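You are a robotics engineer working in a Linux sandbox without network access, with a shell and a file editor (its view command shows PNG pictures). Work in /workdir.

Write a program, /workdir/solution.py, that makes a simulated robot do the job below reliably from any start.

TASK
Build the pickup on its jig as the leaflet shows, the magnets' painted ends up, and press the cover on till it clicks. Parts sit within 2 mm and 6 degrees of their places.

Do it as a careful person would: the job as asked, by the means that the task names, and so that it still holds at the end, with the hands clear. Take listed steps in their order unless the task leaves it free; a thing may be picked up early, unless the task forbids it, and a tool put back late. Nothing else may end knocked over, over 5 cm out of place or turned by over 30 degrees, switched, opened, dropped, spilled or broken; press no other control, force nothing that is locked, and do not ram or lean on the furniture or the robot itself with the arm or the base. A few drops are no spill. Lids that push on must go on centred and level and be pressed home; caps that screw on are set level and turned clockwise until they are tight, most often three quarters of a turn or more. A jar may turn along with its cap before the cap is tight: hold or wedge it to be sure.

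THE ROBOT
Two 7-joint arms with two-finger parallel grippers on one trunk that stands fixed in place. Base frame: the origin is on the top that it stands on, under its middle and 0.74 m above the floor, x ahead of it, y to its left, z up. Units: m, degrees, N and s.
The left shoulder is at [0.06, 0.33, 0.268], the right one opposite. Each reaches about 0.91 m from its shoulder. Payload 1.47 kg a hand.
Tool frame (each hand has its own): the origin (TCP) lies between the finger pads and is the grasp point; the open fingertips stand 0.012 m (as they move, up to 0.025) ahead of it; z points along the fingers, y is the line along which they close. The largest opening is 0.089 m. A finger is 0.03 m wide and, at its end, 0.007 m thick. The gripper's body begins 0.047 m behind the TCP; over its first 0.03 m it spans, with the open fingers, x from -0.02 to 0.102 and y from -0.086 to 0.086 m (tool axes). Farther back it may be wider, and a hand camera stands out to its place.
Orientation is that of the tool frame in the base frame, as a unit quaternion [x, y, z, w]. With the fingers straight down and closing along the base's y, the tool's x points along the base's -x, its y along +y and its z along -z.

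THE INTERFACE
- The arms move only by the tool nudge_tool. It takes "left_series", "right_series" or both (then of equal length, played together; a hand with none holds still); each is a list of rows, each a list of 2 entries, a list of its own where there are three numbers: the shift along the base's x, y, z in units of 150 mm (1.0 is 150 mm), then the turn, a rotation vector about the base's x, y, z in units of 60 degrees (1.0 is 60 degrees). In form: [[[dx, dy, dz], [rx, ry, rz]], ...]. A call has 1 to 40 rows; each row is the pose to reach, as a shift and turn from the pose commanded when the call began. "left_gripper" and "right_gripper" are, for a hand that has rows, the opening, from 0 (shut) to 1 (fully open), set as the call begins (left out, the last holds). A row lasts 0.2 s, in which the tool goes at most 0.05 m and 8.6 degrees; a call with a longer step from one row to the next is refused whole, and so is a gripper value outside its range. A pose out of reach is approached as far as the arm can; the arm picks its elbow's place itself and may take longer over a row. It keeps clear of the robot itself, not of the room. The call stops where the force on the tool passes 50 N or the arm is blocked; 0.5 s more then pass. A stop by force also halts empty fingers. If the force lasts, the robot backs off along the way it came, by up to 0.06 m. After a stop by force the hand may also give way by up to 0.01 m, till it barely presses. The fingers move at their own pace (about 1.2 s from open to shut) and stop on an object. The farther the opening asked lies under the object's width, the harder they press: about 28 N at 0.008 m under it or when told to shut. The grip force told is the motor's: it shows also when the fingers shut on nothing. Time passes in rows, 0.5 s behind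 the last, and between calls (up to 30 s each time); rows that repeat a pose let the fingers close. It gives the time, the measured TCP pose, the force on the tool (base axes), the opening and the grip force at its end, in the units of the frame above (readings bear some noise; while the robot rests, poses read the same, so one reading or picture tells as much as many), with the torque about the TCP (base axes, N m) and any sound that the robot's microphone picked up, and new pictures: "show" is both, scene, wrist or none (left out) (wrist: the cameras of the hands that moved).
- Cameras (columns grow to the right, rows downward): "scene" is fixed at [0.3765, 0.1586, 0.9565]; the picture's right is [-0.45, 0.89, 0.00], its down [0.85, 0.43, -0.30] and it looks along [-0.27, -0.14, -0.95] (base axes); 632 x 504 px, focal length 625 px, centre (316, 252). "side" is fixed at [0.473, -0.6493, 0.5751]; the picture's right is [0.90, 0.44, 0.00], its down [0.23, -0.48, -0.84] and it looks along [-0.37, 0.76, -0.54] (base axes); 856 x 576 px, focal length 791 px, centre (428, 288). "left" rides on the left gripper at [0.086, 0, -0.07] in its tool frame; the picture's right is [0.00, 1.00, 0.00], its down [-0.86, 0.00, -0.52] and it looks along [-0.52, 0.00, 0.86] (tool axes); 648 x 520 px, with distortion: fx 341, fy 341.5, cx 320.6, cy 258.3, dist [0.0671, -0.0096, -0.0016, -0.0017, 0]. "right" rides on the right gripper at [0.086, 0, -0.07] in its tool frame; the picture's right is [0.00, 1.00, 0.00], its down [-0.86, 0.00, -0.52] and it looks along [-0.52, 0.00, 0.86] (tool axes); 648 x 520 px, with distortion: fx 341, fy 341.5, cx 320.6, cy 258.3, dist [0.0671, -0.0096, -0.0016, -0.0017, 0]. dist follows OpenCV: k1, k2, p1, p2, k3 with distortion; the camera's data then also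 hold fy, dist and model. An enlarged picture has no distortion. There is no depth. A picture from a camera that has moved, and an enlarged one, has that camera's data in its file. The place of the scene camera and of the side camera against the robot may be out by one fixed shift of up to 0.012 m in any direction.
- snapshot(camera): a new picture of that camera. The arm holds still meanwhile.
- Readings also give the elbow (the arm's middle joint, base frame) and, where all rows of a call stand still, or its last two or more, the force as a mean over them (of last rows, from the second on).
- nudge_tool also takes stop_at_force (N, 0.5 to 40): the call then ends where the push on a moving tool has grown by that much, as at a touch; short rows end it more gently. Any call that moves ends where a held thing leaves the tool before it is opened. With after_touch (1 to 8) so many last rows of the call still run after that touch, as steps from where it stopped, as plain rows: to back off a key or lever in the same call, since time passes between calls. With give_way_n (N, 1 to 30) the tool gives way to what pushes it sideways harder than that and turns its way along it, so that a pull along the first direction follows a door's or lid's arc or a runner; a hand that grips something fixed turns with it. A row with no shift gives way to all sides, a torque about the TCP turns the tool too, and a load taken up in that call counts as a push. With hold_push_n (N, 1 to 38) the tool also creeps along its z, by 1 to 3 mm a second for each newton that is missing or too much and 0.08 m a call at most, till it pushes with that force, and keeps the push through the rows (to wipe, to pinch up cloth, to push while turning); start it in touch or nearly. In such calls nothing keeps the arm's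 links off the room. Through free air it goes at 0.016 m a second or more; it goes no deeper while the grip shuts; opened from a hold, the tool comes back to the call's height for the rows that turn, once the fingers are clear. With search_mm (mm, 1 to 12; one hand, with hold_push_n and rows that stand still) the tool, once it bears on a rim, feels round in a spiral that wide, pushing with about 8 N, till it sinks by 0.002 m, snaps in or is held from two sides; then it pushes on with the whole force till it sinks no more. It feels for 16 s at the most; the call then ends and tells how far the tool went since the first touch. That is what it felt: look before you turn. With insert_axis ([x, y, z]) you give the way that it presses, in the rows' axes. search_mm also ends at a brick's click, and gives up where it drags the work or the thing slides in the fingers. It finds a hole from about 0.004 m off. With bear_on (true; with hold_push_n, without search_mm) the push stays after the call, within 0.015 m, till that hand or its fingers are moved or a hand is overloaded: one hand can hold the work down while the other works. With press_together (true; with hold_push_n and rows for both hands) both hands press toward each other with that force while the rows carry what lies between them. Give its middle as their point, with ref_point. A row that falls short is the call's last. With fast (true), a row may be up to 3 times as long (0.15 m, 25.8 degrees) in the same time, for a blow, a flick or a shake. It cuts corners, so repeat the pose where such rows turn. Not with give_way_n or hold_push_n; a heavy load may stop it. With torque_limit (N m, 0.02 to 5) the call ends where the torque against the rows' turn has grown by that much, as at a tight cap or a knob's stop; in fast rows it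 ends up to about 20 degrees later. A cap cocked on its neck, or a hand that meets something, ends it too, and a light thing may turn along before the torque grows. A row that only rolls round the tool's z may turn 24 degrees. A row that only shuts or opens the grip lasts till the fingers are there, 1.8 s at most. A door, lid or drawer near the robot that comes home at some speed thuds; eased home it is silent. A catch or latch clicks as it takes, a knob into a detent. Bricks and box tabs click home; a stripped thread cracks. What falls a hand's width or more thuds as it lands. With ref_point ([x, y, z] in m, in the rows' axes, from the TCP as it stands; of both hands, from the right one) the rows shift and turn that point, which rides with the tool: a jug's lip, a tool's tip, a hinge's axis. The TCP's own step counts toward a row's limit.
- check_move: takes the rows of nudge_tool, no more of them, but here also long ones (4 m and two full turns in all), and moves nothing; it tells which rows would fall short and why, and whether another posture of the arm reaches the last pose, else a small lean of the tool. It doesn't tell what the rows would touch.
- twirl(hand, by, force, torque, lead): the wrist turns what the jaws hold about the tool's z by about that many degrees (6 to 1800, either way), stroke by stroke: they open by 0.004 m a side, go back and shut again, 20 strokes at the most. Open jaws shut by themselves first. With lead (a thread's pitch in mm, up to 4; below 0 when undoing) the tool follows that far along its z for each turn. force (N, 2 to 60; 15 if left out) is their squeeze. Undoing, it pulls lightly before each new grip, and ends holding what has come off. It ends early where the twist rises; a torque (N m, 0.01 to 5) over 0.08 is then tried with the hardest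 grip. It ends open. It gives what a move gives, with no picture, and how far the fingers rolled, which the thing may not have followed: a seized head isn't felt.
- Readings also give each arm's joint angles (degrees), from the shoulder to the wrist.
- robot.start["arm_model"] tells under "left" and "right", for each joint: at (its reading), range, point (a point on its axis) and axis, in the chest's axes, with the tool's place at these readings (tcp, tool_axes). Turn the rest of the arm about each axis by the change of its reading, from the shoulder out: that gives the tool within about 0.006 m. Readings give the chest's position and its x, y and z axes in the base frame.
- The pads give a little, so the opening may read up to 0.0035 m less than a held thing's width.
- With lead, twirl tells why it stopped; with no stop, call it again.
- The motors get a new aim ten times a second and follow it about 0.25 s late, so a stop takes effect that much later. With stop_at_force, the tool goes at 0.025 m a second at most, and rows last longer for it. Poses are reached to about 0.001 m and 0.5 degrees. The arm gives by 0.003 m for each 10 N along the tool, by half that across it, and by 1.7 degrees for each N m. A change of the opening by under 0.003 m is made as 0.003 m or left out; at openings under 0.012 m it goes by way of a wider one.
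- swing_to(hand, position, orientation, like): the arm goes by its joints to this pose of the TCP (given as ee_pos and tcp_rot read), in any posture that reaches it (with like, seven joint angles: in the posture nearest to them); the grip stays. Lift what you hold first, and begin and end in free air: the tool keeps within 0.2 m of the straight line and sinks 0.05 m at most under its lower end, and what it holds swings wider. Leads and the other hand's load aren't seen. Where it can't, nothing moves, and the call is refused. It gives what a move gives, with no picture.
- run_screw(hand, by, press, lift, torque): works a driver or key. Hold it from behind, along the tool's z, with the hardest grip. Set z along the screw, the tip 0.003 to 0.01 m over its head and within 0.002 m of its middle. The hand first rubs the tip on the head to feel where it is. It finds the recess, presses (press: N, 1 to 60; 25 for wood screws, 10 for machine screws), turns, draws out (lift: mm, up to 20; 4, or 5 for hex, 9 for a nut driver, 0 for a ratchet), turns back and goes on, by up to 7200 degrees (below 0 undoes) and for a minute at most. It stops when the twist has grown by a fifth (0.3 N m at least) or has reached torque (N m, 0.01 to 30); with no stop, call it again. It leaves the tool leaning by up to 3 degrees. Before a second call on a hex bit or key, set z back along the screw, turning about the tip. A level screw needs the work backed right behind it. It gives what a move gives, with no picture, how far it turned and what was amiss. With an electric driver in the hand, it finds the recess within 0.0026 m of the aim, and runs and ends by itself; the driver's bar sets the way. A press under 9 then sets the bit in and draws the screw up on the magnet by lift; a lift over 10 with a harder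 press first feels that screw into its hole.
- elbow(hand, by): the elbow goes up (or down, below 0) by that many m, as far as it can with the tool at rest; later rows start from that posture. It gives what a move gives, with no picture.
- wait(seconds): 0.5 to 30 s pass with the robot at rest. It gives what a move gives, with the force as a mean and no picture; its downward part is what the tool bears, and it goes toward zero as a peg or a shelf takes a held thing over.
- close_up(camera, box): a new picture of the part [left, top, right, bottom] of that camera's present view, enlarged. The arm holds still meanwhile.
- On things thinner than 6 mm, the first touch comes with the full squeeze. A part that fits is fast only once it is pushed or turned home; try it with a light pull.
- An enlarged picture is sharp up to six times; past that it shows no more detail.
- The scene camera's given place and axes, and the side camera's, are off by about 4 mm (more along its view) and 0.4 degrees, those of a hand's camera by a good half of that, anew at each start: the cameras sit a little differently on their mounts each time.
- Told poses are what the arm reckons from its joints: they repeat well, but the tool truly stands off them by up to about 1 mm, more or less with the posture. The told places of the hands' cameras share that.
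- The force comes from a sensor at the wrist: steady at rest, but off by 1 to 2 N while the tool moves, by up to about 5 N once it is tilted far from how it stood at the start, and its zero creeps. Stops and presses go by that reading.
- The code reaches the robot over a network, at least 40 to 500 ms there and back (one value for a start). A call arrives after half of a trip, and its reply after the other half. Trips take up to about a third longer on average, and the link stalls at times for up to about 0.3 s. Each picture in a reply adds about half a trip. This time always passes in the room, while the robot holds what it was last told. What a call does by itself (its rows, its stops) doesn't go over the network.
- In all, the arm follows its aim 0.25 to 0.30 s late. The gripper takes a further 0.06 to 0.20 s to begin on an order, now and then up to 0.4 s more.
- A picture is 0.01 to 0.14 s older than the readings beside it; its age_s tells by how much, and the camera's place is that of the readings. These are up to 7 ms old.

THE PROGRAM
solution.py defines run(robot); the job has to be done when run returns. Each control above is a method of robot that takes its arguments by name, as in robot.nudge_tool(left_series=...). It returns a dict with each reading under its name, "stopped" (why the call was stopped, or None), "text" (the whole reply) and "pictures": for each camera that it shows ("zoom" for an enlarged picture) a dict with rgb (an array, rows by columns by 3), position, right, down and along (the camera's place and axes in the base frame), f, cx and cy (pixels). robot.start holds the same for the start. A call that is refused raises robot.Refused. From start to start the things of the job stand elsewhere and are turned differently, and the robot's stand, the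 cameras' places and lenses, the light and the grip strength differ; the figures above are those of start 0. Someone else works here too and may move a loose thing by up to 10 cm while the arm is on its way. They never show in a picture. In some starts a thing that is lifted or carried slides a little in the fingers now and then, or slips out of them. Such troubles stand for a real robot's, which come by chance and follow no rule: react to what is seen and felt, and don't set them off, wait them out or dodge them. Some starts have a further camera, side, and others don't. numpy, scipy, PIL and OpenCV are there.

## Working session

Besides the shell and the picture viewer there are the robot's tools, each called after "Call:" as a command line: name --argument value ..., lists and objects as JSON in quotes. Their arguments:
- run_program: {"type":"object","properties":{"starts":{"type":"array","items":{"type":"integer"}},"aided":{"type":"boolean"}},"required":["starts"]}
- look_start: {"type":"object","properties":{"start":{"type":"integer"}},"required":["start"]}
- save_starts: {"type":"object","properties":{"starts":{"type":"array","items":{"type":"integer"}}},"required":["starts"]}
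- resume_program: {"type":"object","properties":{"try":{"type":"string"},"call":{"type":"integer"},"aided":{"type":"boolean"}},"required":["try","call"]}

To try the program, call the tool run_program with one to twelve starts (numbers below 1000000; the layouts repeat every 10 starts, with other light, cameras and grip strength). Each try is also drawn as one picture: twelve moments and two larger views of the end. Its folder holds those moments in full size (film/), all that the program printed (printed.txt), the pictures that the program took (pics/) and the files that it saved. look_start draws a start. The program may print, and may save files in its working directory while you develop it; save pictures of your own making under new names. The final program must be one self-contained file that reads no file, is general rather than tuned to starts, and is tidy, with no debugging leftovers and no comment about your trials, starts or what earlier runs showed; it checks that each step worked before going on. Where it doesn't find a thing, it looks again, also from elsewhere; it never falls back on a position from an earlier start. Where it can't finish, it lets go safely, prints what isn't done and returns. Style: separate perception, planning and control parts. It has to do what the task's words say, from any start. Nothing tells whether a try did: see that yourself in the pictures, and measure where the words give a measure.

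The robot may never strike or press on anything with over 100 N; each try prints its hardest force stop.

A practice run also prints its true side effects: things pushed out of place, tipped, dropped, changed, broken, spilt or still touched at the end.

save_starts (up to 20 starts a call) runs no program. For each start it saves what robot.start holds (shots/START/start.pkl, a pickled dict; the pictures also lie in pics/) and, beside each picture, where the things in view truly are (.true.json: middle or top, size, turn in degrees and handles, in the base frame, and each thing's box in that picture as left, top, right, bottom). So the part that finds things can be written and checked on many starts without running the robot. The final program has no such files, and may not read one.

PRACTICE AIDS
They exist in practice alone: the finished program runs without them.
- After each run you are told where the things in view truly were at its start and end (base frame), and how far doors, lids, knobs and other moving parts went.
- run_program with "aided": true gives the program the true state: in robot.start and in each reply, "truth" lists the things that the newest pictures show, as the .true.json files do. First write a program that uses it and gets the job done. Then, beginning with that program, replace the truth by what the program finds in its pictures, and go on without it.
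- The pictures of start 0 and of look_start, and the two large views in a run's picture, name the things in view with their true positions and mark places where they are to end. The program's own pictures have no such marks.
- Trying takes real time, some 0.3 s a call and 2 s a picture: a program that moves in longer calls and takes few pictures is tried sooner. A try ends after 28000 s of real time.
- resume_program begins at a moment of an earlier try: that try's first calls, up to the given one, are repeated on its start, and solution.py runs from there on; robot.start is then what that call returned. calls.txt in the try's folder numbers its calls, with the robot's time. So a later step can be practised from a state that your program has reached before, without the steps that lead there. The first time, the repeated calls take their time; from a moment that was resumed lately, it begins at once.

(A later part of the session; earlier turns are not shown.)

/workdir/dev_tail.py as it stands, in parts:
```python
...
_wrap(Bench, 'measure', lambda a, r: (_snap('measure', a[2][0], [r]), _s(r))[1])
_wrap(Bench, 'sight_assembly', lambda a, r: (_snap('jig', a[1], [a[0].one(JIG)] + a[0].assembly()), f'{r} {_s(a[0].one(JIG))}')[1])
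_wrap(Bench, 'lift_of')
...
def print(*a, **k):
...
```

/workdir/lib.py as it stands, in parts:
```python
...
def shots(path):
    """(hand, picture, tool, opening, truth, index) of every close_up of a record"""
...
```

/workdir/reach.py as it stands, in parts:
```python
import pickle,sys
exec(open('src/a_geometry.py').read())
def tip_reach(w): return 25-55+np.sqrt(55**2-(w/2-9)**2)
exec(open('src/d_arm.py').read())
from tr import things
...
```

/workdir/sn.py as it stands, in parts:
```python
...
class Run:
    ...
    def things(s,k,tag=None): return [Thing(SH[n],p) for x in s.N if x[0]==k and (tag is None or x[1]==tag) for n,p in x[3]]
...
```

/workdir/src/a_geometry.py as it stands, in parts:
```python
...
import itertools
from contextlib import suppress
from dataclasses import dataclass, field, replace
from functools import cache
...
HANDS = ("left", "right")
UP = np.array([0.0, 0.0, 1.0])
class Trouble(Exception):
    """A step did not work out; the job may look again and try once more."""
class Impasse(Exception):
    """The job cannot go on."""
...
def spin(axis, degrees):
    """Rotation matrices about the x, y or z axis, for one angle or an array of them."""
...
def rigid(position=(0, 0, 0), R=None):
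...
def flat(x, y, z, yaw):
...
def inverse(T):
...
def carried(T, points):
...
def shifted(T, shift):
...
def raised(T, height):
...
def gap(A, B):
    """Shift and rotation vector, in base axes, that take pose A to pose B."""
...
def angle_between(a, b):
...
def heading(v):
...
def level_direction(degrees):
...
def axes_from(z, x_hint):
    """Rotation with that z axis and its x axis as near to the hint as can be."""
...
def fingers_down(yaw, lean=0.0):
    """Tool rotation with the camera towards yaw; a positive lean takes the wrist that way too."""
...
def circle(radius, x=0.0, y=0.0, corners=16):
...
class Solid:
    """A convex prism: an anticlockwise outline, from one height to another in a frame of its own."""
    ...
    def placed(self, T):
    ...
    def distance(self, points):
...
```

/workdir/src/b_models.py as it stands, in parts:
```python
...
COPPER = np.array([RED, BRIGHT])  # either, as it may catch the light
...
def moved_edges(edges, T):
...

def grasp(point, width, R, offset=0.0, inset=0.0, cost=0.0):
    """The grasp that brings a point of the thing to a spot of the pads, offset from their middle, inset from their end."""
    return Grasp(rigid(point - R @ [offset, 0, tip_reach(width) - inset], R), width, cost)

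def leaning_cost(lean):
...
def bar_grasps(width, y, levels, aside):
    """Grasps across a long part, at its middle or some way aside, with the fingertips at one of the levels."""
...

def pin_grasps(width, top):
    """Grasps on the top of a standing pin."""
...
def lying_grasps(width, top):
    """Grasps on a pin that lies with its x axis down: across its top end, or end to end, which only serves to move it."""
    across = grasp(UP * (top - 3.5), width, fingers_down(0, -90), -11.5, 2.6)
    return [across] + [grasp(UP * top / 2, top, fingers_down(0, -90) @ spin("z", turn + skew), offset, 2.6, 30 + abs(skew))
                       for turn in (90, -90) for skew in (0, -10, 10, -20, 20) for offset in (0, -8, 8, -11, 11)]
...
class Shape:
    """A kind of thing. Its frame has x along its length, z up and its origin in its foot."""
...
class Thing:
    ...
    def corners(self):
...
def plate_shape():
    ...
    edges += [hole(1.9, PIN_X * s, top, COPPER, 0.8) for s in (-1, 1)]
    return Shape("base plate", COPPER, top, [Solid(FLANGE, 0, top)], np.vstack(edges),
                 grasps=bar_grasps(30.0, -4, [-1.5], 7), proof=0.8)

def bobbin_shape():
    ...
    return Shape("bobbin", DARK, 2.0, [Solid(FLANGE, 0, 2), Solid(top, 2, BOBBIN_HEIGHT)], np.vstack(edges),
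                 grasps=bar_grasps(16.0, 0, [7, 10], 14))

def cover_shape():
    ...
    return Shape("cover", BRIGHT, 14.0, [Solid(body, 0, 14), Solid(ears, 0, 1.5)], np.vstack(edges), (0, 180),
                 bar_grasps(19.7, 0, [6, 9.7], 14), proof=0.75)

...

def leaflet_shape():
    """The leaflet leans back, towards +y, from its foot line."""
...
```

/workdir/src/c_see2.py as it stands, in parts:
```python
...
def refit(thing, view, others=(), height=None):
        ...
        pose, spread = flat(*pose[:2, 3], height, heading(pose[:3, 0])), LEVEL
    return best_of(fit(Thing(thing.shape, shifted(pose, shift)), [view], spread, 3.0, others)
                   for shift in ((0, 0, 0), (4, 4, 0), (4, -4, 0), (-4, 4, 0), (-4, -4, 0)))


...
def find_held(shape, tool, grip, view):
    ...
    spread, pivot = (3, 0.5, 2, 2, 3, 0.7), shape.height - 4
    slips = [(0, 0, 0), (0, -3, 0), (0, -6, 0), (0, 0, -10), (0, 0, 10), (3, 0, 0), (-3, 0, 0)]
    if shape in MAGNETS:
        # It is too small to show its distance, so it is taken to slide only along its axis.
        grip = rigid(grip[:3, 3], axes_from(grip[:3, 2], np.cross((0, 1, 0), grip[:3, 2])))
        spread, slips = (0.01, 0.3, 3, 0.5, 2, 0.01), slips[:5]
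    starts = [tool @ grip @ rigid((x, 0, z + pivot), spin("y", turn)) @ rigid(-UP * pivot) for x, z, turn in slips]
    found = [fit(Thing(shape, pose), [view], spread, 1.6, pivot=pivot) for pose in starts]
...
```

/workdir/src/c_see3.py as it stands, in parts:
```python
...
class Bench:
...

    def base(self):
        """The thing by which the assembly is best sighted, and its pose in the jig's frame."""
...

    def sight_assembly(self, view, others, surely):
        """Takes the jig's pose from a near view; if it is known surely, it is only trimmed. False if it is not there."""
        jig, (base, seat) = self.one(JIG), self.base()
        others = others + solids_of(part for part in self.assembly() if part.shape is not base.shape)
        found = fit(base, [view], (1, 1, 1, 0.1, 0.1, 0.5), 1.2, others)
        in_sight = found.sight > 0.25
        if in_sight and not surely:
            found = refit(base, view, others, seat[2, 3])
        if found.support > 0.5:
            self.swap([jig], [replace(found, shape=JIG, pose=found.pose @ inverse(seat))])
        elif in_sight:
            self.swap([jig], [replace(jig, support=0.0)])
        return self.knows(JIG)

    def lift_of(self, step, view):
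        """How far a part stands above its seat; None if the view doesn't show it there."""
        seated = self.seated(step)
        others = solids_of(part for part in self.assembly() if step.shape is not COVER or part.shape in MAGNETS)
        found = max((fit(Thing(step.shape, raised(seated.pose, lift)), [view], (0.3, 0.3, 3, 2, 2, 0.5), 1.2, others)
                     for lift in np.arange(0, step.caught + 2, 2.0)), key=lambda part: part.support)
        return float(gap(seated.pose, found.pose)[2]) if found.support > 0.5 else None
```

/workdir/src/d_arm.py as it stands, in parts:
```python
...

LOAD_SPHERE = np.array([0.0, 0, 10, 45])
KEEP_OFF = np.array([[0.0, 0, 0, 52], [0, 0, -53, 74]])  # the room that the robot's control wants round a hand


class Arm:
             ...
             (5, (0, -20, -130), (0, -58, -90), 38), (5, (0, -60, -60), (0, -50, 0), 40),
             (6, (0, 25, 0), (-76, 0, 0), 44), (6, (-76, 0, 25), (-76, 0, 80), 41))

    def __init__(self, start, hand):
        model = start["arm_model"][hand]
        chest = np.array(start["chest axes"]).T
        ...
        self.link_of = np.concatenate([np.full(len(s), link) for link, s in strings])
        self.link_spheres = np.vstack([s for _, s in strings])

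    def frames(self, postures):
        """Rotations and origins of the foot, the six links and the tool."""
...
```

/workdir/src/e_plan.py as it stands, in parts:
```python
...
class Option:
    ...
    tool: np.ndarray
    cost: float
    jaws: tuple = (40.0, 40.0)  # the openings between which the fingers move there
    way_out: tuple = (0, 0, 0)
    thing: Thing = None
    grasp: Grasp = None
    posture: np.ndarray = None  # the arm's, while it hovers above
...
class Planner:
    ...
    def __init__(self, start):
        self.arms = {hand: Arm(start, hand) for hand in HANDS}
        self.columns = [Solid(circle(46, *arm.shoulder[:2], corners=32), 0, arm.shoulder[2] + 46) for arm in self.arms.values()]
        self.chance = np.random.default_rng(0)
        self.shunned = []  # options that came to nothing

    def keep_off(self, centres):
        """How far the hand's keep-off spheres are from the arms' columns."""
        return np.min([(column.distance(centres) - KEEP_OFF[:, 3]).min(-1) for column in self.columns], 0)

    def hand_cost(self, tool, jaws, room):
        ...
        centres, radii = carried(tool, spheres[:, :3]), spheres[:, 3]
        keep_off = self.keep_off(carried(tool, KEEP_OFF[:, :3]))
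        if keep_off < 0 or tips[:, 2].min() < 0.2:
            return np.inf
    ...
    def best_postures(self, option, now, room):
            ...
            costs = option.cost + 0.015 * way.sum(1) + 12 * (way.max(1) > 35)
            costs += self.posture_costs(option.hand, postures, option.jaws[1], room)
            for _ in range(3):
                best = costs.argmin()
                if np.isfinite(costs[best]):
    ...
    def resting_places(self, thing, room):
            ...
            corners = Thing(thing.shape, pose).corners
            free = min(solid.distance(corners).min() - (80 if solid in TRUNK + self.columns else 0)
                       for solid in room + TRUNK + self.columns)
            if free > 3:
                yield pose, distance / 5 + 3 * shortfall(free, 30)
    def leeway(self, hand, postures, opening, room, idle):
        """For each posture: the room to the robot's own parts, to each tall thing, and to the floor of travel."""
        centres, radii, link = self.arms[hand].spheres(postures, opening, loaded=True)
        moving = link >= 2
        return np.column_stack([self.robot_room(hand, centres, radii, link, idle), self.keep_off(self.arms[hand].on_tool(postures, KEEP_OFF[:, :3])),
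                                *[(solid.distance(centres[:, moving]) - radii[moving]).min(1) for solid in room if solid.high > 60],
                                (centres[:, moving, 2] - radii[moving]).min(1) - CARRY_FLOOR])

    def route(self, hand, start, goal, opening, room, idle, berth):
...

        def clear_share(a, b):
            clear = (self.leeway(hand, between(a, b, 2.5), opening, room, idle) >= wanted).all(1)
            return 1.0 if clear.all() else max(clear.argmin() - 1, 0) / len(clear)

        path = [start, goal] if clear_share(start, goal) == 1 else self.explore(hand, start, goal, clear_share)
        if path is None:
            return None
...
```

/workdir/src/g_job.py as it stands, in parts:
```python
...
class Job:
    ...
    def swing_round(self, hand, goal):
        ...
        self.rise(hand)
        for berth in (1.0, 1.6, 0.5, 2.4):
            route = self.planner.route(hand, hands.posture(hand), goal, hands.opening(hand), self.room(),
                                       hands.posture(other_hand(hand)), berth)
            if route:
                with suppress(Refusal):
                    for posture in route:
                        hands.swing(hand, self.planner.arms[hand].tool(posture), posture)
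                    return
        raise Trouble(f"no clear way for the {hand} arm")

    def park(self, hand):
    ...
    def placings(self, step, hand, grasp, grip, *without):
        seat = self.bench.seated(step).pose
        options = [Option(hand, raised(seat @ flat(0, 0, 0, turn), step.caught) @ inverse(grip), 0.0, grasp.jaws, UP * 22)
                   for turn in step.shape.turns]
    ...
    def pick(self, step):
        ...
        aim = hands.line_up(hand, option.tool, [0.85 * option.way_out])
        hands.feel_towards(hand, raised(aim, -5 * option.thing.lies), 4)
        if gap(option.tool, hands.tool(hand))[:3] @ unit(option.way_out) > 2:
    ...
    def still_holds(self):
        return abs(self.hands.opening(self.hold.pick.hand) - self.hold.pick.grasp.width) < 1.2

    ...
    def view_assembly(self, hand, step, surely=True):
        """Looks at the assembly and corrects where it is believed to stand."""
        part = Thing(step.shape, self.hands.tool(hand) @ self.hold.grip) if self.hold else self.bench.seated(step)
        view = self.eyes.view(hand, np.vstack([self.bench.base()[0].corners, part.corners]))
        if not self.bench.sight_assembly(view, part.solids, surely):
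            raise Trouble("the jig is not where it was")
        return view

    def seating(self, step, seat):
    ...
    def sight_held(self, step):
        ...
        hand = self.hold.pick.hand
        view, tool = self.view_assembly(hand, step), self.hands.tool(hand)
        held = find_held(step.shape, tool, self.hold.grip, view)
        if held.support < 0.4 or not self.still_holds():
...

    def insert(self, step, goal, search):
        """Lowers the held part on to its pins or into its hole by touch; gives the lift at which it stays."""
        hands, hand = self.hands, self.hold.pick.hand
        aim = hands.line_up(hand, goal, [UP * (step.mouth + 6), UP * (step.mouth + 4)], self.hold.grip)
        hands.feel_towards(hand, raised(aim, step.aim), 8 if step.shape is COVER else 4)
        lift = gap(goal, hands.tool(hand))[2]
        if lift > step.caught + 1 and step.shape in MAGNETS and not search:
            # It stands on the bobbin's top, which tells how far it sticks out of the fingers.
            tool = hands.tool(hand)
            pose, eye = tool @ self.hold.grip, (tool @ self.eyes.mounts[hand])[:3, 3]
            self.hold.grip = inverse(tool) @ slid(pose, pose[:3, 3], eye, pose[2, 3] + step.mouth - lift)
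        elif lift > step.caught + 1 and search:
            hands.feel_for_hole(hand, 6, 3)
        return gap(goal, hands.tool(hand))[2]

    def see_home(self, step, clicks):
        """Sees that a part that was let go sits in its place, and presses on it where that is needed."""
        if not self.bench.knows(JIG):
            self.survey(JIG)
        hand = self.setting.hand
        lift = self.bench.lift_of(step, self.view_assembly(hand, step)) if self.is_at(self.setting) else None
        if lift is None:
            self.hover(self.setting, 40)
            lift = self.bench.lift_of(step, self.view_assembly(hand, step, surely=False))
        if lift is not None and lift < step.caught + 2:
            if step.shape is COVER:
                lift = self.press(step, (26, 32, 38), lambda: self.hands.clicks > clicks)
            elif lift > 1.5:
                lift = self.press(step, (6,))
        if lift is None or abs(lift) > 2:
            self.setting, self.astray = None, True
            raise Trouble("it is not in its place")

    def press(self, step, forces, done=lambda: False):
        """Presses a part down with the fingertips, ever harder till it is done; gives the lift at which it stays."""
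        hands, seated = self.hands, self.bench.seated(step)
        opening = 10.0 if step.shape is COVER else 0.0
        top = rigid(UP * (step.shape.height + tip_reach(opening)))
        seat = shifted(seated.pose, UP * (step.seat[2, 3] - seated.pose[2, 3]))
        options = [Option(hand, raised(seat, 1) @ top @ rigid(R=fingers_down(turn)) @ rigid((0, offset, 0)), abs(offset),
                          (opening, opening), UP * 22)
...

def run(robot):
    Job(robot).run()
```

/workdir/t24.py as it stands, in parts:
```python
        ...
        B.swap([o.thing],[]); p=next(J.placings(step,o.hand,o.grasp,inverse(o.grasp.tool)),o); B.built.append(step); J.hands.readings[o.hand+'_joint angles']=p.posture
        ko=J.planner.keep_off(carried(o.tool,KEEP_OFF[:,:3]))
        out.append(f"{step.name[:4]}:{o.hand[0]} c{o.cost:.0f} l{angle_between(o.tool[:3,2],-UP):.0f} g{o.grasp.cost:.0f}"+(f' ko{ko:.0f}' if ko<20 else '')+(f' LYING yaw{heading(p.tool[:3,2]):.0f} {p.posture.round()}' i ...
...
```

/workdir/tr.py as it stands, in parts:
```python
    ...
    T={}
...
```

```bash
cd /workdir && cp -r src src_022 && python3 - <<'E'
from sub import sub
# ---- guard
sub('d_arm.py','''LOAD_SPHERE = np.array([0.0, 0, 10, 45])
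KEEP_OFF = np.array([[0.0, 0, 0, 52], [0, 0, -53, 74]])  # the room that the robot's control wants round a hand
''','''@cache
def guard_spheres(opening):
    """The room that the robot's control keeps between a hand and the arms' columns, in the tool frame."""
    jaws = [[(0, s * (44 + 0.3 * opening), -49, 35), (0, s * (1 + 0.45 * opening), 9, 40)] for s in (-1, 1)]
    return np.array([(99, 0, -75, 30), (-28, 0, -83, 52), *jaws[0], *jaws[1]])


LOAD_SPHERE = np.array([0.0, 0, 10, 45])
''')
sub('d_arm.py','''    def __init__(self, start, hand):
        model''','''    COLUMN = np.array([(16, 0, 63, 47), (-22, -11, 64, 60), (-2, -7, 136, 53), (0, -7, 200, 53), (0, -7, 260, 53)])

    def __init__(self, start, hand):
        model''')
sub('d_arm.py','''(6, (-76, 0, 25), (-76, 0, 80), 41))

    COLUMN''','''(6, (-76, 0, 25), (-76, 0, 80), 41))
    COLUMN''')
sub('d_arm.py','''        self.link_spheres = np.vstack([s for _, s in strings])
''','''        self.link_spheres = np.vstack([s for _, s in strings])
        self.column = self.COLUMN * [1, -np.sign(self.shoulder[1]), 1, 1] + np.r_[self.shoulder[:2], 0, 0]
''')
sub('e_plan.py','''        self.columns = [Solid(circle(46, *arm.shoulder[:2], corners=32), 0, arm.shoulder[2] + 46) for arm in self.arms.values()]
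''','''        self.columns = np.vstack([arm.column for arm in self.arms.values()])
''')
sub('e_plan.py','''        self.shunned = []  # options that came to nothing
''','''        self.shunned = []  # options that came to nothing
        self.refused = {hand: [] for hand in HANDS}  # postures by which the robot would not go
''')
sub('e_plan.py','''    def keep_off(self, centres):
        """How far the hand's keep-off spheres are from the arms' columns."""
        return np.min([(column.distance(centres) - KEEP_OFF[:, 3]).min(-1) for column in self.columns], 0)
''','''    def keep_off(self, centres, radii):
        """How far each of a stack of sets of spheres is from the arms' columns."""
        return spheres_apart(centres, radii, self.columns[None, :, :3], self.columns[:, 3])
''')
sub('e_plan.py','''        keep_off = self.keep_off(carried(tool, KEEP_OFF[:, :3]))
        if keep_off < 0 or''','''        guard = guard_spheres(jaws[1])
        keep_off = self.keep_off(carried(tool, guard[None, :, :3]), guard[:, 3])[0]
        if keep_off < 3 or''')
sub('e_plan.py','''            costs += self.posture_costs(option.hand, postures, option.jaws[1], room)
''','''            costs += self.posture_costs(option.hand, postures, option.jaws[1], room)
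            costs += sum(80 * (np.abs(postures - failed.posture).max(1) < 30) for failed in self.shunned if failed.hand == option.hand)
''')
sub('e_plan.py','''            free = min(solid.distance(corners).min() - (80 if solid in TRUNK + self.columns else 0)
                       for solid in room + TRUNK + self.columns)
''','''            free = min(self.keep_off(corners[None], np.full(len(corners), 70.0))[0],
                       *(solid.distance(corners).min() - 80 * (solid in TRUNK) for solid in room + TRUNK))
''')
sub('e_plan.py','''        centres, radii, link = self.arms[hand].spheres(postures, opening, loaded=True)
        moving = link >= 2
        return np.column_stack([self.robot_room(hand, centres, radii, link, idle), self.keep_off(self.arms[hand].on_tool(postures, KEEP_OFF[:, :3])),
''','''        centres, radii, link = self.arms[hand].spheres(postures, opening, loaded=True)
        moving, guard = link >= 2, guard_spheres(opening)
        return np.column_stack([self.robot_room(hand, centres, radii, link, idle),
                                self.keep_off(self.arms[hand].on_tool(postures, guard[:, :3]), guard[:, 3]),
''')
sub('e_plan.py','''        def clear_share(a, b):
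            clear = (self.leeway(hand, between(a, b, 2.5), opening, room, idle) >= wanted).all(1)
''','''        def clear_share(a, b):
            postures = between(a, b, 2.5)
            clear = (self.leeway(hand, postures, opening, room, idle) >= wanted).all(1)
            for refused in self.refused[hand]:
                clear &= np.abs(postures - refused).max(1) >= min(15, 0.7 * np.abs([start, goal] - refused).max(1).min())
''')
sub('g_job.py','''        for berth in (1.0, 1.6, 0.5, 2.4):
            route = self.planner.route(hand, hands.posture(hand), goal, hands.opening(hand), self.room(),
                                       hands.posture(other_hand(hand)), berth)
            if route:
                with suppress(Refusal):
                    for posture in route:
                        hands.swing(hand, self.planner.arms[hand].tool(posture), posture)
                    return
        raise Trouble(f"no clear way for the {hand} arm")
''','''        for berth in (1.0, 1.0, 1.6, 0.5, 2.4, 1.0, 1.6, 0.5):
            route = self.planner.route(hand, hands.posture(hand), goal, hands.opening(hand), self.room(),
                                       hands.posture(other_hand(hand)), berth)
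            if route and all(self.swing(hand, posture) for posture in route):
                return
        raise Trouble(f"no clear way for the {hand} arm")

    def swing(self, hand, posture):
        """One leg of a route; tells whether the arm came to the posture."""
        try:
            self.hands.swing(hand, self.planner.arms[hand].tool(posture), posture)
        except Refusal:
            self.planner.refused[hand].append((self.hands.posture(hand) + posture) / 2)
            return False
        return np.abs(self.hands.posture(hand) - posture).max() < 20
''')
sub('a_geometry.py','from contextlib import suppress\n','')

# ---- models
sub('b_models.py','''    cost: float

    @property
    def jaws''','''    cost: float
    sink: float = 0.0  # how much deeper the fingertips may go, to touch what the thing lies on

    @property
    def jaws''')
sub('b_models.py','''def grasp(point, width, R, offset=0.0, inset=0.0, cost=0.0):''','''def grasp(point, width, R, offset=0.0, inset=0.0, cost=0.0, sink=0.0):''')
sub('b_models.py',''' - inset], R), width, cost)''',''' - inset], R), width, cost, sink)''')
sub('b_models.py','''def pin_grasps(''','''def end_grasps(length, level):
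    """Grasps on a long part from end to end."""
    return [grasp(UP * level, length, fingers_down(facing, lean), 9 * np.sign(lean), cost=60 + 1.5 * leaning_cost(lean))
            for facing in (90, -90) for lean in (0, -12, 12, -24, 24, -36)]


def pin_grasps(''')
sub('b_models.py','''-11.5, 2.6)
    return [across] + [grasp(UP * top / 2, top, fingers_down(0, -90) @ spin("z", turn + skew), offset, 2.6, 30 + abs(skew))''',
'''-11.5, 2.6, sink=5)
    return [across] + [grasp(UP * top / 2, top, fingers_down(0, -90) @ spin("z", turn + skew), offset, 2.6, 30 + abs(skew), 5)''')
sub('b_models.py','''    return Shape("base plate", COPPER, top, [Solid(FLANGE, 0, top)], np.vstack(edges),
                 grasps=bar_grasps(30.0, -4, [-1.5], 7), proof=0.8)''','''    flush = [grasp(np.array([x, -4, 0.5]), 30.0, fingers_down(facing), cost=150, sink=5) for x in (0, -7, 7) for facing in (0, 180)]
    return Shape("base plate", COPPER, top, [Solid(FLANGE, 0, top)], np.vstack(edges),
                 grasps=bar_grasps(30.0, -4, [-1.5], 7) + flush, proof=0.8)''')
sub('b_models.py','grasps=bar_grasps(16.0, 0, [7, 10], 14))','grasps=bar_grasps(16.0, 0, [7, 10], 14) + end_grasps(67.0, 10.5))')
sub('b_models.py','bar_grasps(19.7, 0, [6, 9.7], 14), proof','bar_grasps(19.7, 0, [6, 9.7], 14) + end_grasps(71.3, 8.5), proof')
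open('src/b_models.py','a').write('''

@cache
def assembly_shape(count):
    """The jig with the parts of the first so many steps on it."""
    solids = JIG.solids + [solid.placed(step.seat) for step in STEPS[:count] for solid in step.shape.solids]
    edges = [JIG.edges] + [moved_edges(step.shape.edges, step.seat) for step in STEPS[:count]]
    return replace(JIG, solids=solids, edges=np.vstack(edges))
''')

# ---- perception
sub('c_see2.py','''    return best_of(fit(Thing(thing.shape, shifted(pose, shift)), [view], spread, 3.0, others)
                   for shift in ((0, 0, 0), (4, 4, 0), (4, -4, 0), (-4, 4, 0), (-4, -4, 0)))
''','''    best = fit(Thing(thing.shape, pose), [view], spread, 3.0, others)
    for shifts in ([(x, y, 0) for x in (-4, 0, 4) for y in (-4, 4)], [(x, 0, 0) for x in (-7, -3.5, 3.5, 7)]):
        best = best_of([best] + [fit(Thing(thing.shape, best.pose @ rigid(shift)), [view], spread, 3.0, others) for shift in shifts])
    return best
''')
sub('c_see2.py','''    slips = [(0, 0, 0), (0, -3, 0), (0, -6, 0), (0, 0, -10), (0, 0, 10), (3, 0, 0), (-3, 0, 0)]
    if shape in MAGNETS:
        # It is too small to show its distance, so it is taken to slide only along its axis.
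        grip = rigid(grip[:3, 3], axes_from(grip[:3, 2], np.cross((0, 1, 0), grip[:3, 2])))
        spread, slips = (0.01, 0.3, 3, 0.5, 2, 0.01), slips[:5]
''','''    slips = [(0, 0, 0), (0, -3, 0), (0, -6, 0), (0, 0, -10), (0, 0, 10), (3, 0, 0), (-3, 0, 0)]
    if shape in MAGNETS:
        # It is too small to show its distance or its tilt towards the camera, so it is taken to slide along its axis.
        grip = rigid(grip[:3, 3], axes_from(grip[:3, 2], np.cross((0, 1, 0), grip[:3, 2])))
        spread, slips = (0.01, 0.3, 3, 0.3, 0.5, 0.01), slips[:3]
''')
s=open('src/c_see3.py').read(); i=s.index('    def base(self):')
s=s[:i]+'''    def sight_assembly(self, view, others, surely):
        """The jig's pose as a near view shows it, with that view's own errors; None if the jig is not there.

        surely: whether it is known well enough to be only trimmed, as long as the view bears that out.
        """
        jig = self.one(JIG)
        whole = Thing(assembly_shape(len(self.built)), jig.pose)
        found = fit(whole, [view], (1.5, 1.5, 1.5, 0.1, 0.1, 0.5), 1.5, others)
        if found.sight > 0.15 and (found.support < 0.6 or not surely):
            found = max(found, refit(whole, view, others, 0.0), key=lambda thing: thing.support + 0.03 * (thing is found))
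        if found.support < 0.4:
            self.swap([jig], [replace(jig, support=jig.support * (found.sight < 0.3))])
            return jig.pose if self.knows(JIG) else None
        pose = self.by_bobbin(found.pose, view, others) if STEPS[1] in self.built else found.pose
        top = carried(pose, UP * PIN_TOP)
        x, y, _ = view.at_height(top, PIN_TOP)
        self.swap([jig], [Thing(JIG, flat(x, y, 0, heading(pose[:3, 0])), found.support, found.sight)])
        return pose

    def by_bobbin(self, jig_pose, view, others):
        """The jig's pose, trimmed to suit the bobbin, which has some play on its pins."""
        magnets = solids_of(Thing(step.shape, jig_pose @ step.seat) for step in self.built if step.shape in MAGNETS)
        bobbin = fit(Thing(BOBBIN, jig_pose @ STEPS[1].seat), [view], (0.5, 0.5, 0.5, 0.1, 0.1, 0.5), 1.0, others + magnets)
        return bobbin.pose @ inverse(STEPS[1].seat) if bobbin.support > 0.6 else jig_pose

    def lift_of(self, step, view, jig_pose):
        """How far a part stands above its seat; None if the view doesn't show it there."""
        seat = jig_pose @ step.seat
        others = solids_of(Thing(built.shape, jig_pose @ built.seat) for built in self.built
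                           if step.shape is not COVER or built.shape in MAGNETS)
        found = max((fit(Thing(step.shape, raised(seat, lift)), [view], (0.3, 0.3, 3, 2, 2, 0.5), 1.2, others)
                     for lift in np.arange(0, step.caught + 2, 2.0)), key=lambda part: part.support)
        return float(gap(seat, found.pose)[2]) if found.support > 0.5 else None
'''
open('src/c_see3.py','w').write(s)

# ---- job
sub('g_job.py','raised(aim, -5 * option.thing.lies), 4)','raised(aim, -option.grasp.sink), 4)')
sub('g_job.py','''        return abs(self.hands.opening(self.hold.pick.hand) - self.hold.pick.grasp.width) < 1.2''',
'''        width = self.hold.pick.grasp.width
        return abs(self.hands.opening(self.hold.pick.hand) - width) < max(1.2, 0.03 * width)''')
sub('g_job.py','''        """Looks at the assembly and corrects where it is believed to stand."""
        part = Thing(step.shape, self.hands.tool(hand) @ self.hold.grip) if self.hold else self.bench.seated(step)
        view = self.eyes.view(hand, np.vstack([self.bench.base()[0].corners, part.corners]))
        if not self.bench.sight_assembly(view, part.solids, surely):
            raise Trouble("the jig is not where it was")
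        return view
''','''        """Looks at the assembly; gives the view and the jig's pose in it."""
        bench = self.bench
        part = Thing(step.shape, self.hands.tool(hand) @ self.hold.grip) if self.hold else bench.seated(step)
        base = bench.seated(STEPS[1]) if step.shape in MAGNETS and surely else bench.one(JIG)
        view = self.eyes.view(hand, np.vstack([base.corners, part.corners]))
        pose = bench.sight_assembly(view, part.solids, surely)
        if pose is None:
            raise Trouble("the jig is not where it was")
        return view, pose
''')
sub('g_job.py','''        view, tool = self.view_assembly(hand, step), self.hands.tool(hand)
''','''        (view, jig_pose), tool = self.view_assembly(hand, step), self.hands.tool(hand)
''')
sub('g_job.py','''        seat = self.bench.seated(step).pose
        if step.shape in MAGNETS:''','''        seat = jig_pose @ step.seat
        if step.shape in MAGNETS:''')
s=open('src/g_job.py').read(); i=s.index('    def insert(self'); j=s.index('def run(robot)')
s=s[:i]+'''    def insert(self, step, goal, search):
        """Lowers the held part on to its pins or into its hole by touch; gives the lift at which it stays."""
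        hands, hand = self.hands, self.hold.pick.hand
        aim = hands.line_up(hand, goal, [UP * (step.mouth + 6), UP * (step.mouth + 4)], self.hold.grip)
        hands.feel_towards(hand, raised(aim, step.aim), 8 if step.shape is COVER else 4)
        lift = gap(goal, hands.tool(hand))[2]
        if lift < step.caught + 1:
            return lift
        if search or lift < step.mouth - 2:
            hands.feel_for_hole(hand, 6, 3)
            if step.shape in MAGNETS:
                return gap(goal, hands.tool(hand))[2]
            way = gap(self.sight_held(step), hands.tool(hand))
            return way[2] if np.linalg.norm(way[:2]) < 4 and np.linalg.norm(way[3:]) < 4 else step.mouth
        if step.shape in MAGNETS:
            # It stands on the bobbin's top, which tells how far it sticks out of the fingers.
            tool = hands.tool(hand)
            pose, eye = tool @ self.hold.grip, (tool @ self.eyes.mounts[hand])[:3, 3]
            self.hold.grip = inverse(tool) @ slid(pose, pose[:3, 3], eye, pose[2, 3] + step.mouth - lift)
        return lift

    def views_of_seat(self, step):
        """Yields views of a step's seat: from where the hand let go, from higher up, and from other sides."""
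        if self.is_at(self.setting):
            yield self.view_assembly(self.setting.hand, step)
            self.hover(self.setting, 40)
            yield self.view_assembly(self.setting.hand, step, surely=False)
        for yaws in (range(0, 180, 30), range(180, 360, 30)):
            for option in itertools.islice(self.ranked(viewpoints(self.bench.seated(step).middle, 200, yaws, self.eyes.mounts)), 1):
                self.hover(option, 40)
                yield self.view_assembly(option.hand, step, surely=False)

    def see_home(self, step, clicks):
        """Sees that a part that was let go sits in its place, and presses on it where that is needed."""
        if not self.bench.knows(JIG):
            self.survey(JIG)
        lifts = (self.bench.lift_of(step, *sighting) for sighting in self.views_of_seat(step))
        lift = next((lift for lift in lifts if lift is not None and -2.5 < lift < step.caught + 2), np.inf)
        if step.shape is COVER and np.isfinite(lift):
            lift = self.press(step, (26, 32, 38), lambda: self.hands.clicks > clicks)
        elif 2.5 < lift < np.inf:
            lift = self.press(step, (6,))
        if abs(lift) > 2.5:
            self.setting, self.astray = None, True
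            raise Trouble("it is not in its place")

    def press(self, step, forces, done=lambda: False):
        """Presses a part down with the fingertips, ever harder till it is done; gives the lift at which it stays."""
        hands, seat = self.hands, raised(self.bench.seated(step).pose, 1)
        option = next(self.ranked([Option(hand, seat @ touch.tool, touch.cost, (touch.width, touch.width), UP * 22)
                                   for touch in touches(step.shape) for hand in HANDS]), None)
        if not option:
            raise Impasse(f"no hand can press on the {step.name}")
        hand = option.hand
        self.planner.shunned.append(option)
        self.go_above(option)
        hands.move(hand, option.close, option.jaws[0])
        aim = hands.line_up(hand, option.tool, [UP * 20, UP * 18])
        for force in forces:
            hands.feel_towards(hand, raised(aim, -8 - force / 2), force)
            lift = gap(option.tool, hands.tool(hand))[2] + 1
            hands.move(hand, raised(aim, lift + 4), step=10.0)
            if done():
                break
        hands.move(hand, raised(aim, 24), step=10.0)
        return lift


'''+s[j:]
open('src/g_job.py','w').write(s)
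sub('b_models.py','''def leaflet_shape():''','''def touches(shape):
    """Ways of pressing on the middle of a part with the fingertips; on the cover they straddle the magnets."""
    opening = 10.0 if shape is COVER else 0.0
    turns, sides = (shape.turns, (0, -4, 4)) if shape in MAGNETS else ((0, 180), (0,))
    return [grasp(UP * shape.height + side * level_direction(turn + 90), opening, fingers_down(turn, lean), 15 * np.sign(lean),
                  cost=abs(side) + 30 * (lean != 0) + leaning_cost(lean))
            for turn in turns for side in sides for lean in (0, -12, 12, -24, 24, -36)]


def leaflet_shape():''')
E
sed -i "s/_wrap(Bench, 'sight_assembly', lambda a, r: (_snap('jig', a\[1\], \[a\[0\].one(JIG)\] + a\[0\].assembly()), f'{r} {_s(a\[0\].one(JIG))}')\[1\])/_wrap(Bench, 'sight_assembly', lambda a, r: (_snap('jig', a[1], [a[0].one(JIG)] + a[0].assembly()), f'{_s(r)} {_s(a[0].one(JIG))}')[1])/" dev_tail.py
sed -i 's/ko=J.planner.keep_off(carried(o.tool,KEEP_OFF\[:,:3\]))/gs=guard_spheres(o.jaws[1]); ko=J.planner.keep_off(carried(o.tool,gs[None,:,:3]),gs[:,3])[0]/' t24.py
sh mk.sh; (python3 t24.py 0 1 2 3 4 > o1.txt &  python3 t24.py 5 6 7 8 9 > o2.txt; wait); cat o1.txt o2.txt
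```

```text
0 base:l c139 l23 g45 | bobb:l c133 l24 g89 ko13 | red :r c42 l0 g0 | red :r c31 l0 g0 | blue:l c46 l0 g5 7s | blue:r c52 l0 g0 5s | blue:r c41 l0 g5 ko20 | blue:r c100 l27 g33 ko13 | cove:r c159 l29 g30 7s
1 base:r c123 l37 g26 | bobb:l c34 l2 g0 | red :l c50 l27 g27 ko12 | red :r c91 l27 g27 ko12 | blue:r c72 l0 g14 | blue:r c63 l27 g27 | blue:r c60 l0 g14 | blue:l c58 l27 g27 ko12 | cove:l c50 l7 g0
2 base:r c77 l11 g14 | bobb:r c48 l1 g0 | red :l c44 l0 g5 | red :l c52 l15 g28 | blue:l c39 l0 g0 | blue:l c45 l0 g5 | blue:l c29 l0 g0 | blue:l c45 l0 g5 | cove:l c30 l9 g0
3 base:r c63 l13 g14 | bobb:r c38 l0 g0 | red :l c48 l0 g14 | red :l c50 l27 g27 ko12 | blue:l c53 l0 g0 4s | blue:l c41 l0 g5 | blue:l c46 l0 g0 ko15 | blue:l c65 l27 g27 ko14 | cove:r c54 l30 g8
4 base:r c84 l1 g0 | bobb:r c32 l0 g0 | red :l c33 l0 g0 | red :l c44 l0 g5 | blue:l c45 l0 g5 6s | blue:l c40 l0 g5 6s | blue:l c47 l0 g5 6s | blue:r c72 l27 g27 6s | cove:l c73 l13 g22 4s
5 base:r c112 l24 g14 | bobb:r c45 l1 g0 | red :l c66 l0 g14 | red :r c62 l0 g14 | blue:l c43 l0 g0 | blue:l c60 l15 g17 ko15 | blue:r c167 l27 g40 ko5 | NONE blue magnet in hole 6 [(array([ 153., -347.,    0.]), False)] | cove:l c28 l2 g0
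6 base:r c82 l1 g0 | bobb:r c45 l0 g0 | red :l c33 l0 g0 | red :l c65 l0 g0 LYING yaw135 [  35.   62.   31.   78.    7.  130. -148.] | blue:l c63 l0 g5 6s | blue:l c41 l0 g5 | blue:l c29 l0 g0 | blue:l c43 l15 g11 ko17 | cove:l c44 l8 g0
7 base:r c71 l2 g0 | bobb:r c40 l1 g0 | red :l c32 l0 g0 | red :l c23 l0 g0 | blue:l c34 l0 g0 | blue:l c56 l15 g17 ko13 | blue:l c75 l0 g14 | blue:l c1074 l0 g50 LYING yaw88 [72. 35.  3. 86. -2. 59. 54.] | cove:r c46 l11 g0
8 base:r c118 l37 g42 | bobb:l c37 l1 g0 | red :l c29 l15 g11 | red :r c57 l40 g29 | blue:l c37 l0 g5 | blue:l c45 l0 g0 | blue:l c61 l27 g27 ko12 | blue:r c87 l27 g27 ko12 | cove:l c47 l1 g0
9 base:r c72 l13 g14 | bobb:r c21 l1 g0 | red :l c31 l0 g0 | red :l c45 l0 g14 ko14 | blue:l c57 l15 g17 ko12 | blue:l c39 l0 g14 | blue:l c73 l27 g44 ko13 | blue:l c118 l27 g27 ko5 | cove:r c52 l7 g0
```

```bash
cd /workdir && cat exp12.py; python3 - <<'E'
exec(open('lib.py').read())
D,T,W,A=pickle.load(open('q3.pkl','rb')); print(len(T), np.percentile(T[:,2,3],[0,10,25,50,75,100]))
col=Arm.COLUMN
for t,w in zip(T,W):
    if t[2,3]<60 and t[0,3]>40:
        g=guard_spheres(round(w)); d=np.linalg.norm(carried(t,g[:,:3])[:,None]-col[:,:3],axis=2)-g[:,3:]-col[:,3]; i=np.unravel_index(d.argmin(),d.shape)
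        if i[0] in (3,5): print(t[:3,3].round(),'lean',round(angle_between(t[:3,2],-UP)),'w',round(w),d.min().round(1),i[1])
E
```

```text
import re, pickle
def run(robot):
    J = Job(robot); H = J.hands; out = []; rng = np.random.default_rng(int(abs(robot.start['left_ee_pos'][0])*1e4))
    J.behind = []
    for hand in HANDS:
        t = H.tool(hand); H.move(hand, raised(t, max(380 - t[2, 3], 0)))
    def probe(h, c, ang, z, lean, yaw):
        d = level_direction(ang); R = fingers_down(yaw, lean)
        radii = np.arange(172, 68, -3.0)
        poses = [rigid(np.r_[c, z] + d * r, R) for r in radii]
        first = gap(H.aims[h], raised(poses[0], 30))
        ways = [first * s for s in (0.25, 0.5, 0.75, 1)] + [gap(H.aims[h], p) for p in poses]
        rows = (np.array(ways) / np.repeat([150, 60], 3)).reshape(-1, 2, 3).tolist()
        t = robot.check_move(**{h + '_series': rows})['text']
        m = re.search(r'\(row (\d+): ([^;]*);', t)
        k = int(m.group(1)) - 5 if m else None
        out.append((h, c, ang, z, lean, yaw, H.opening(h), None if k is None else (radii[k] if k >= 0 else -1), m and m.group(2)))
    def go(h, p, yaw, opening):
        o = next(J.planner.ranked([Option(h, rigid(p, fingers_down(yaw)), 0, (13, 13))], H.postures(), J.room()), None)
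        if o is None: return False
        J.park(other_hand(h)); J.swing_round(h, o.posture); H.set_opening(h, opening); return True
    for h, c, angs in (('left', (60, -330), (10, 50, 90, 125)), ('right', (60, -330), (-25, 30))):
        for ang in angs:
            for yaw0 in (0, 120, 240):
                try:
                    if not go(h, np.r_[c, 170] + level_direction(ang) * 200, yaw0, rng.choice([13, 13, 27, 40, 78])): continue
                except Trouble as e: print(e); continue
                n = 0
                while n < 11:
                    yaw, lean = yaw0 + rng.uniform(-60, 60), rng.choice([0, 12, 24, 36, 45]) * rng.choice([-1, 1])
                    if lean * np.cos(np.radians(yaw - ang)) < -5: continue
                    probe(h, c, ang + rng.uniform(-20, 20), rng.uniform(25, 70), lean, yaw); n += 1
    pickle.dump(out, open('probe.pkl', 'wb'))
532 [25.1  30.06 36.41 48.79 59.   69.96]
[125. -13.  44.] lean 24 w 78 2.9 0
[103.  31.  50.] lean 24 w 78 -2.7 0
[95. 35. 57.] lean 36 w 78 -5.0 0
[124.  44.  45.] lean 24 w 78 2.3 0
[115.  56.  55.] lean 24 w 78 -1.2 0
[101. -12.  36.] lean 24 w 78 -0.8 0
[134.  -7.  34.] lean 45 w 78 2.6 0
[110.  -6.  32.] lean 45 w 78 1.9 0
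[67. 76. 38.] lean 45 w 13 1.3 0
[46. 80. 34.] lean 36 w 13 -0.7 0
[78. 65. 39.] lean 36 w 13 0.1 0
[72. 72. 51.] lean 24 w 13 -1.4 0
[40. 93. 59.] lean 45 w 13 1.1 0
[73. 66. 36.] lean 24 w 13 0.2 0
[60. 82. 39.] lean 45 w 13 2.1 0
[44. 92. 55.] lean 45 w 13 1.8 0
[86. 60. 47.] lean 36 w 13 -0.6 0
[ 94. -52.  40.] lean 36 w 40 1.5 0
[ 99. -55.  47.] lean 36 w 40 2.6 0
[100. -54.  50.] lean 36 w 40 3.1 0
[ 76. -58.  31.] lean 45 w 40 -0.5 0
[102. -51.  38.] lean 36 w 40 0.0 0
[ 92. -61.  52.] lean 45 w 28 -2.4 0
[103.  47.  36.] lean 12 w 78 3.4 0
[87. 32. 36.] lean 36 w 78 -2.7 0
[117.  35.  46.] lean 12 w 78 1.0 0
[60. 62. 47.] lean 45 w 78 -7.1 0
[93. 33. 27.] lean 36 w 40 -0.1 0
[104.  37.  31.] lean 24 w 40 2.5 0
[116. -15.  50.] lean 24 w 40 3.8 0
[107.  29.  47.] lean 36 w 40 3.8 0
[113.  29.  60.] lean 24 w 40 -0.3 0
[105.  35.  56.] lean 12 w 40 -1.6 0
[101.  14.  33.] lean 45 w 27 -0.2 0
[106.  30.  34.] lean 45 w 27 1.8 0
[83. 94. 53.] lean 24 w 78 0.3 0
[78. 95. 40.] lean 45 w 78 1.7 0
[72. 72. 53.] lean 45 w 78 -4.3 0
[101. -36.  35.] lean 45 w 27 2.3 0
[108. -22.  50.] lean 24 w 27 2.9 0
[106. -19.  39.] lean 24 w 27 2.1 0
[ 76. -76.  57.] lean 24 w 27 -0.6 0
[110. -73.  56.] lean 45 w 78 -3.8 0
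[120. -26.  59.] lean 12 w 78 -0.9 0
[110. -14.  38.] lean 45 w 12 4.8 0
[105.  34.  44.] lean 36 w 12 5.4 0
[82. 75. 56.] lean 36 w 78 -2.3 0
[84. 85. 37.] lean 24 w 78 1.7 0
[126.  38.  59.] lean 24 w 78 -2.9 0
[116.  49.  44.] lean 45 w 78 0.5 0
[77. 57. 27.] lean 45 w 78 -3.3 0
[97. 59. 47.] lean 36 w 78 -1.7 0
[107.   6.  57.] lean 24 w 40 -0.1 0
[110.  40.  56.] lean 45 w 40 1.2 0
[101.  58.  52.] lean 45 w 40 3.0 0
[84. 62. 52.] lean 36 w 27 2.0 0
[87. 57. 30.] lean 36 w 27 1.9 0
[100.  59.  48.] lean 36 w 40 3.1 0
[41. 99. 46.] lean 45 w 40 3.6 0
[66. 73. 31.] lean 45 w 13 1.2 0
[ 96. -67.  59.] lean 36 w 40 -0.1 0
[ 85. -71.  42.] lean 45 w 40 4.6 0
[112. -33.  57.] lean 24 w 40 0.0 0
[ 79. -69.  57.] lean 45 w 40 -0.4 0
[ 90. -74.  57.] lean 45 w 40 0.4 0
[ 91. -52.  58.] lean 36 w 40 -0.1 0
[115. -33.  36.] lean 45 w 78 3.9 0
[100. -75.  52.] lean 36 w 78 -0.3 0
[82. 69. 53.] lean 45 w 13 2.8 0
[72. 71. 47.] lean 24 w 13 -0.3 0
[96. 23. 28.] lean 45 w 13 -1.5 0
[108.  25.  44.] lean 45 w 13 2.4 0
[97. 53. 45.] lean 45 w 13 5.3 0
[93. 40. 32.] lean 45 w 13 0.8 0
[74. 74. 55.] lean 36 w 13 -0.2 0
[85. 66. 58.] lean 45 w 13 -0.3 0
[111.  51.  60.] lean 12 w 78 -0.7 0
[83. 90. 32.] lean 36 w 78 1.5 0
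```

```bash
cd /workdir && cat > t42.py <<'E'
exec(open('t5.py').read().split("if __name__")[0])
class Dummy:
    class Refused(Exception): pass
V,TT=load(5); S,_=shots('runs/016_start5/rec.pkl'); r=Dummy(); r.start=S; J=Job(r); B=J.bench; P=J.planner
for x in TT:
    shape={v:k for k,v in NAME.items()}.get(x['name']); c=np.array(x['centre'])*1e3
    if shape in FIXTURES: B.things.append(Thing(shape,flat(c[0],c[1],0,x['yaw']))); print(x['name'],c,x['yaw'])
J.behind=[]; room=J.room(); foot=np.array([153.,-347,0]); res=[]
for yaw in range(-60,61,8):
  for lean in (27,36,45,52,58,64,70,76):
    for sgn in (1,-1):
      for depth in (3,4,5,6,7):
        for offset in (6,9,11,13):
          for inset in (0,1.5,3):
            g=grasp(foot+UP*(19-depth),6.3,fingers_down(yaw+(0 if sgn>0 else 180),lean*sgn),offset*sgn,inset)
            tips=carried(g.tool,finger_points(*g.jaws)); fr=min(tips[:,2].min(),B.one(RACK).solids[0].distance(tips).min())
            if fr<0.2: continue
            gs=guard_spheres(g.jaws[1]); ko=P.keep_off(carried(g.tool,gs[None,:,:3]),gs[:,3])[0]
            if ko>-3: res.append((ko,fr,yaw,lean*sgn,depth,offset,inset,g))
res.sort(key=lambda r:-r[0]); seen=set()
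for ko,fr,yaw,lean,depth,offset,inset,g in res:
    if (lean,depth) in seen: continue
    seen.add((lean,depth)); cs=[]
    for h in HANDS:
        Q=P.arms[h].postures(g.tool,6.); cs.append(round(P.posture_costs(h,Q,13.3,room).min()) if len(Q) and np.isfinite(P.posture_costs(h,Q,13.3,room).min()) else None)
    sp=hand_spheres(13.3); low=(carried(g.tool,sp[:,:3])[:,2]-sp[:,3]).min()
    print(f'ko{ko:.1f} fr{fr:.1f} yaw{yaw} lean{lean} d{depth} o{offset} i{inset} low{low:.0f}',cs)
E
python3 t42.py
```

```text
pickup jig [ 167. -120.   19.] -90.0
magnet rack [ 184. -330.    9.] -91.0
pickup parts board [179.  50.   9.] -93.0
ko2.9 fr0.5 yaw-12 lean58 d3 o13 i0 low-24 [None, 0]
ko2.9 fr0.5 yaw-12 lean-58 d3 o13 i0 low30 [None, 4]
ko2.0 fr1.1 yaw-4 lean64 d3 o13 i3 low-39 [None, 0]
ko2.0 fr1.1 yaw-4 lean-64 d3 o13 i3 low23 [None, 3]
ko0.8 fr1.1 yaw-12 lean52 d3 o13 i0 low-10 [None, 0]
ko0.8 fr1.1 yaw-12 lean-52 d3 o13 i0 low31 [None, 8]
ko0.4 fr1.1 yaw-4 lean58 d4 o13 i3 low-26 [None, 0]
ko0.4 fr1.1 yaw-4 lean-58 d4 o13 i3 low27 [None, 4]
ko0.1 fr0.3 yaw-12 lean45 d3 o11 i0 low5 [None, 6]
ko0.1 fr0.3 yaw-12 lean-45 d3 o11 i0 low31 [None, 28]
ko0.1 fr0.2 yaw-4 lean52 d6 o13 i1.5 low-13 [None, 1]
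ko0.1 fr0.2 yaw-4 lean-52 d6 o13 i1.5 low27 [None, 8]
ko-0.3 fr0.2 yaw-4 lean52 d5 o13 i1.5 low-12 [None, 1]
ko-0.3 fr0.2 yaw-4 lean-52 d5 o13 i1.5 low28 [None, 9]
ko-0.6 fr0.2 yaw-4 lean52 d4 o13 i1.5 low-11 [None, 1]
ko-0.6 fr0.2 yaw-4 lean-52 d4 o13 i1.5 low29 [None, 9]
ko-1.3 fr0.8 yaw-12 lean45 d4 o13 i0 low6 [None, 6]
ko-1.3 fr0.8 yaw-12 lean-45 d4 o13 i0 low32 [None, 31]
ko-1.8 fr0.4 yaw-4 lean45 d7 o13 i1.5 low2 [None, 6]
ko-1.8 fr0.4 yaw-4 lean-45 d7 o13 i1.5 low28 [None, 33]
ko-2.2 fr0.4 yaw-4 lean45 d6 o13 i1.5 low3 [None, 6]
ko-2.2 fr0.4 yaw-4 lean-45 d6 o13 i1.5 low29 [None, 33]
ko-2.6 fr0.4 yaw-4 lean45 d5 o13 i1.5 low4 [None, 6]
ko-2.6 fr0.4 yaw-4 lean-45 d5 o13 i1.5 low30 [None, 33]
```

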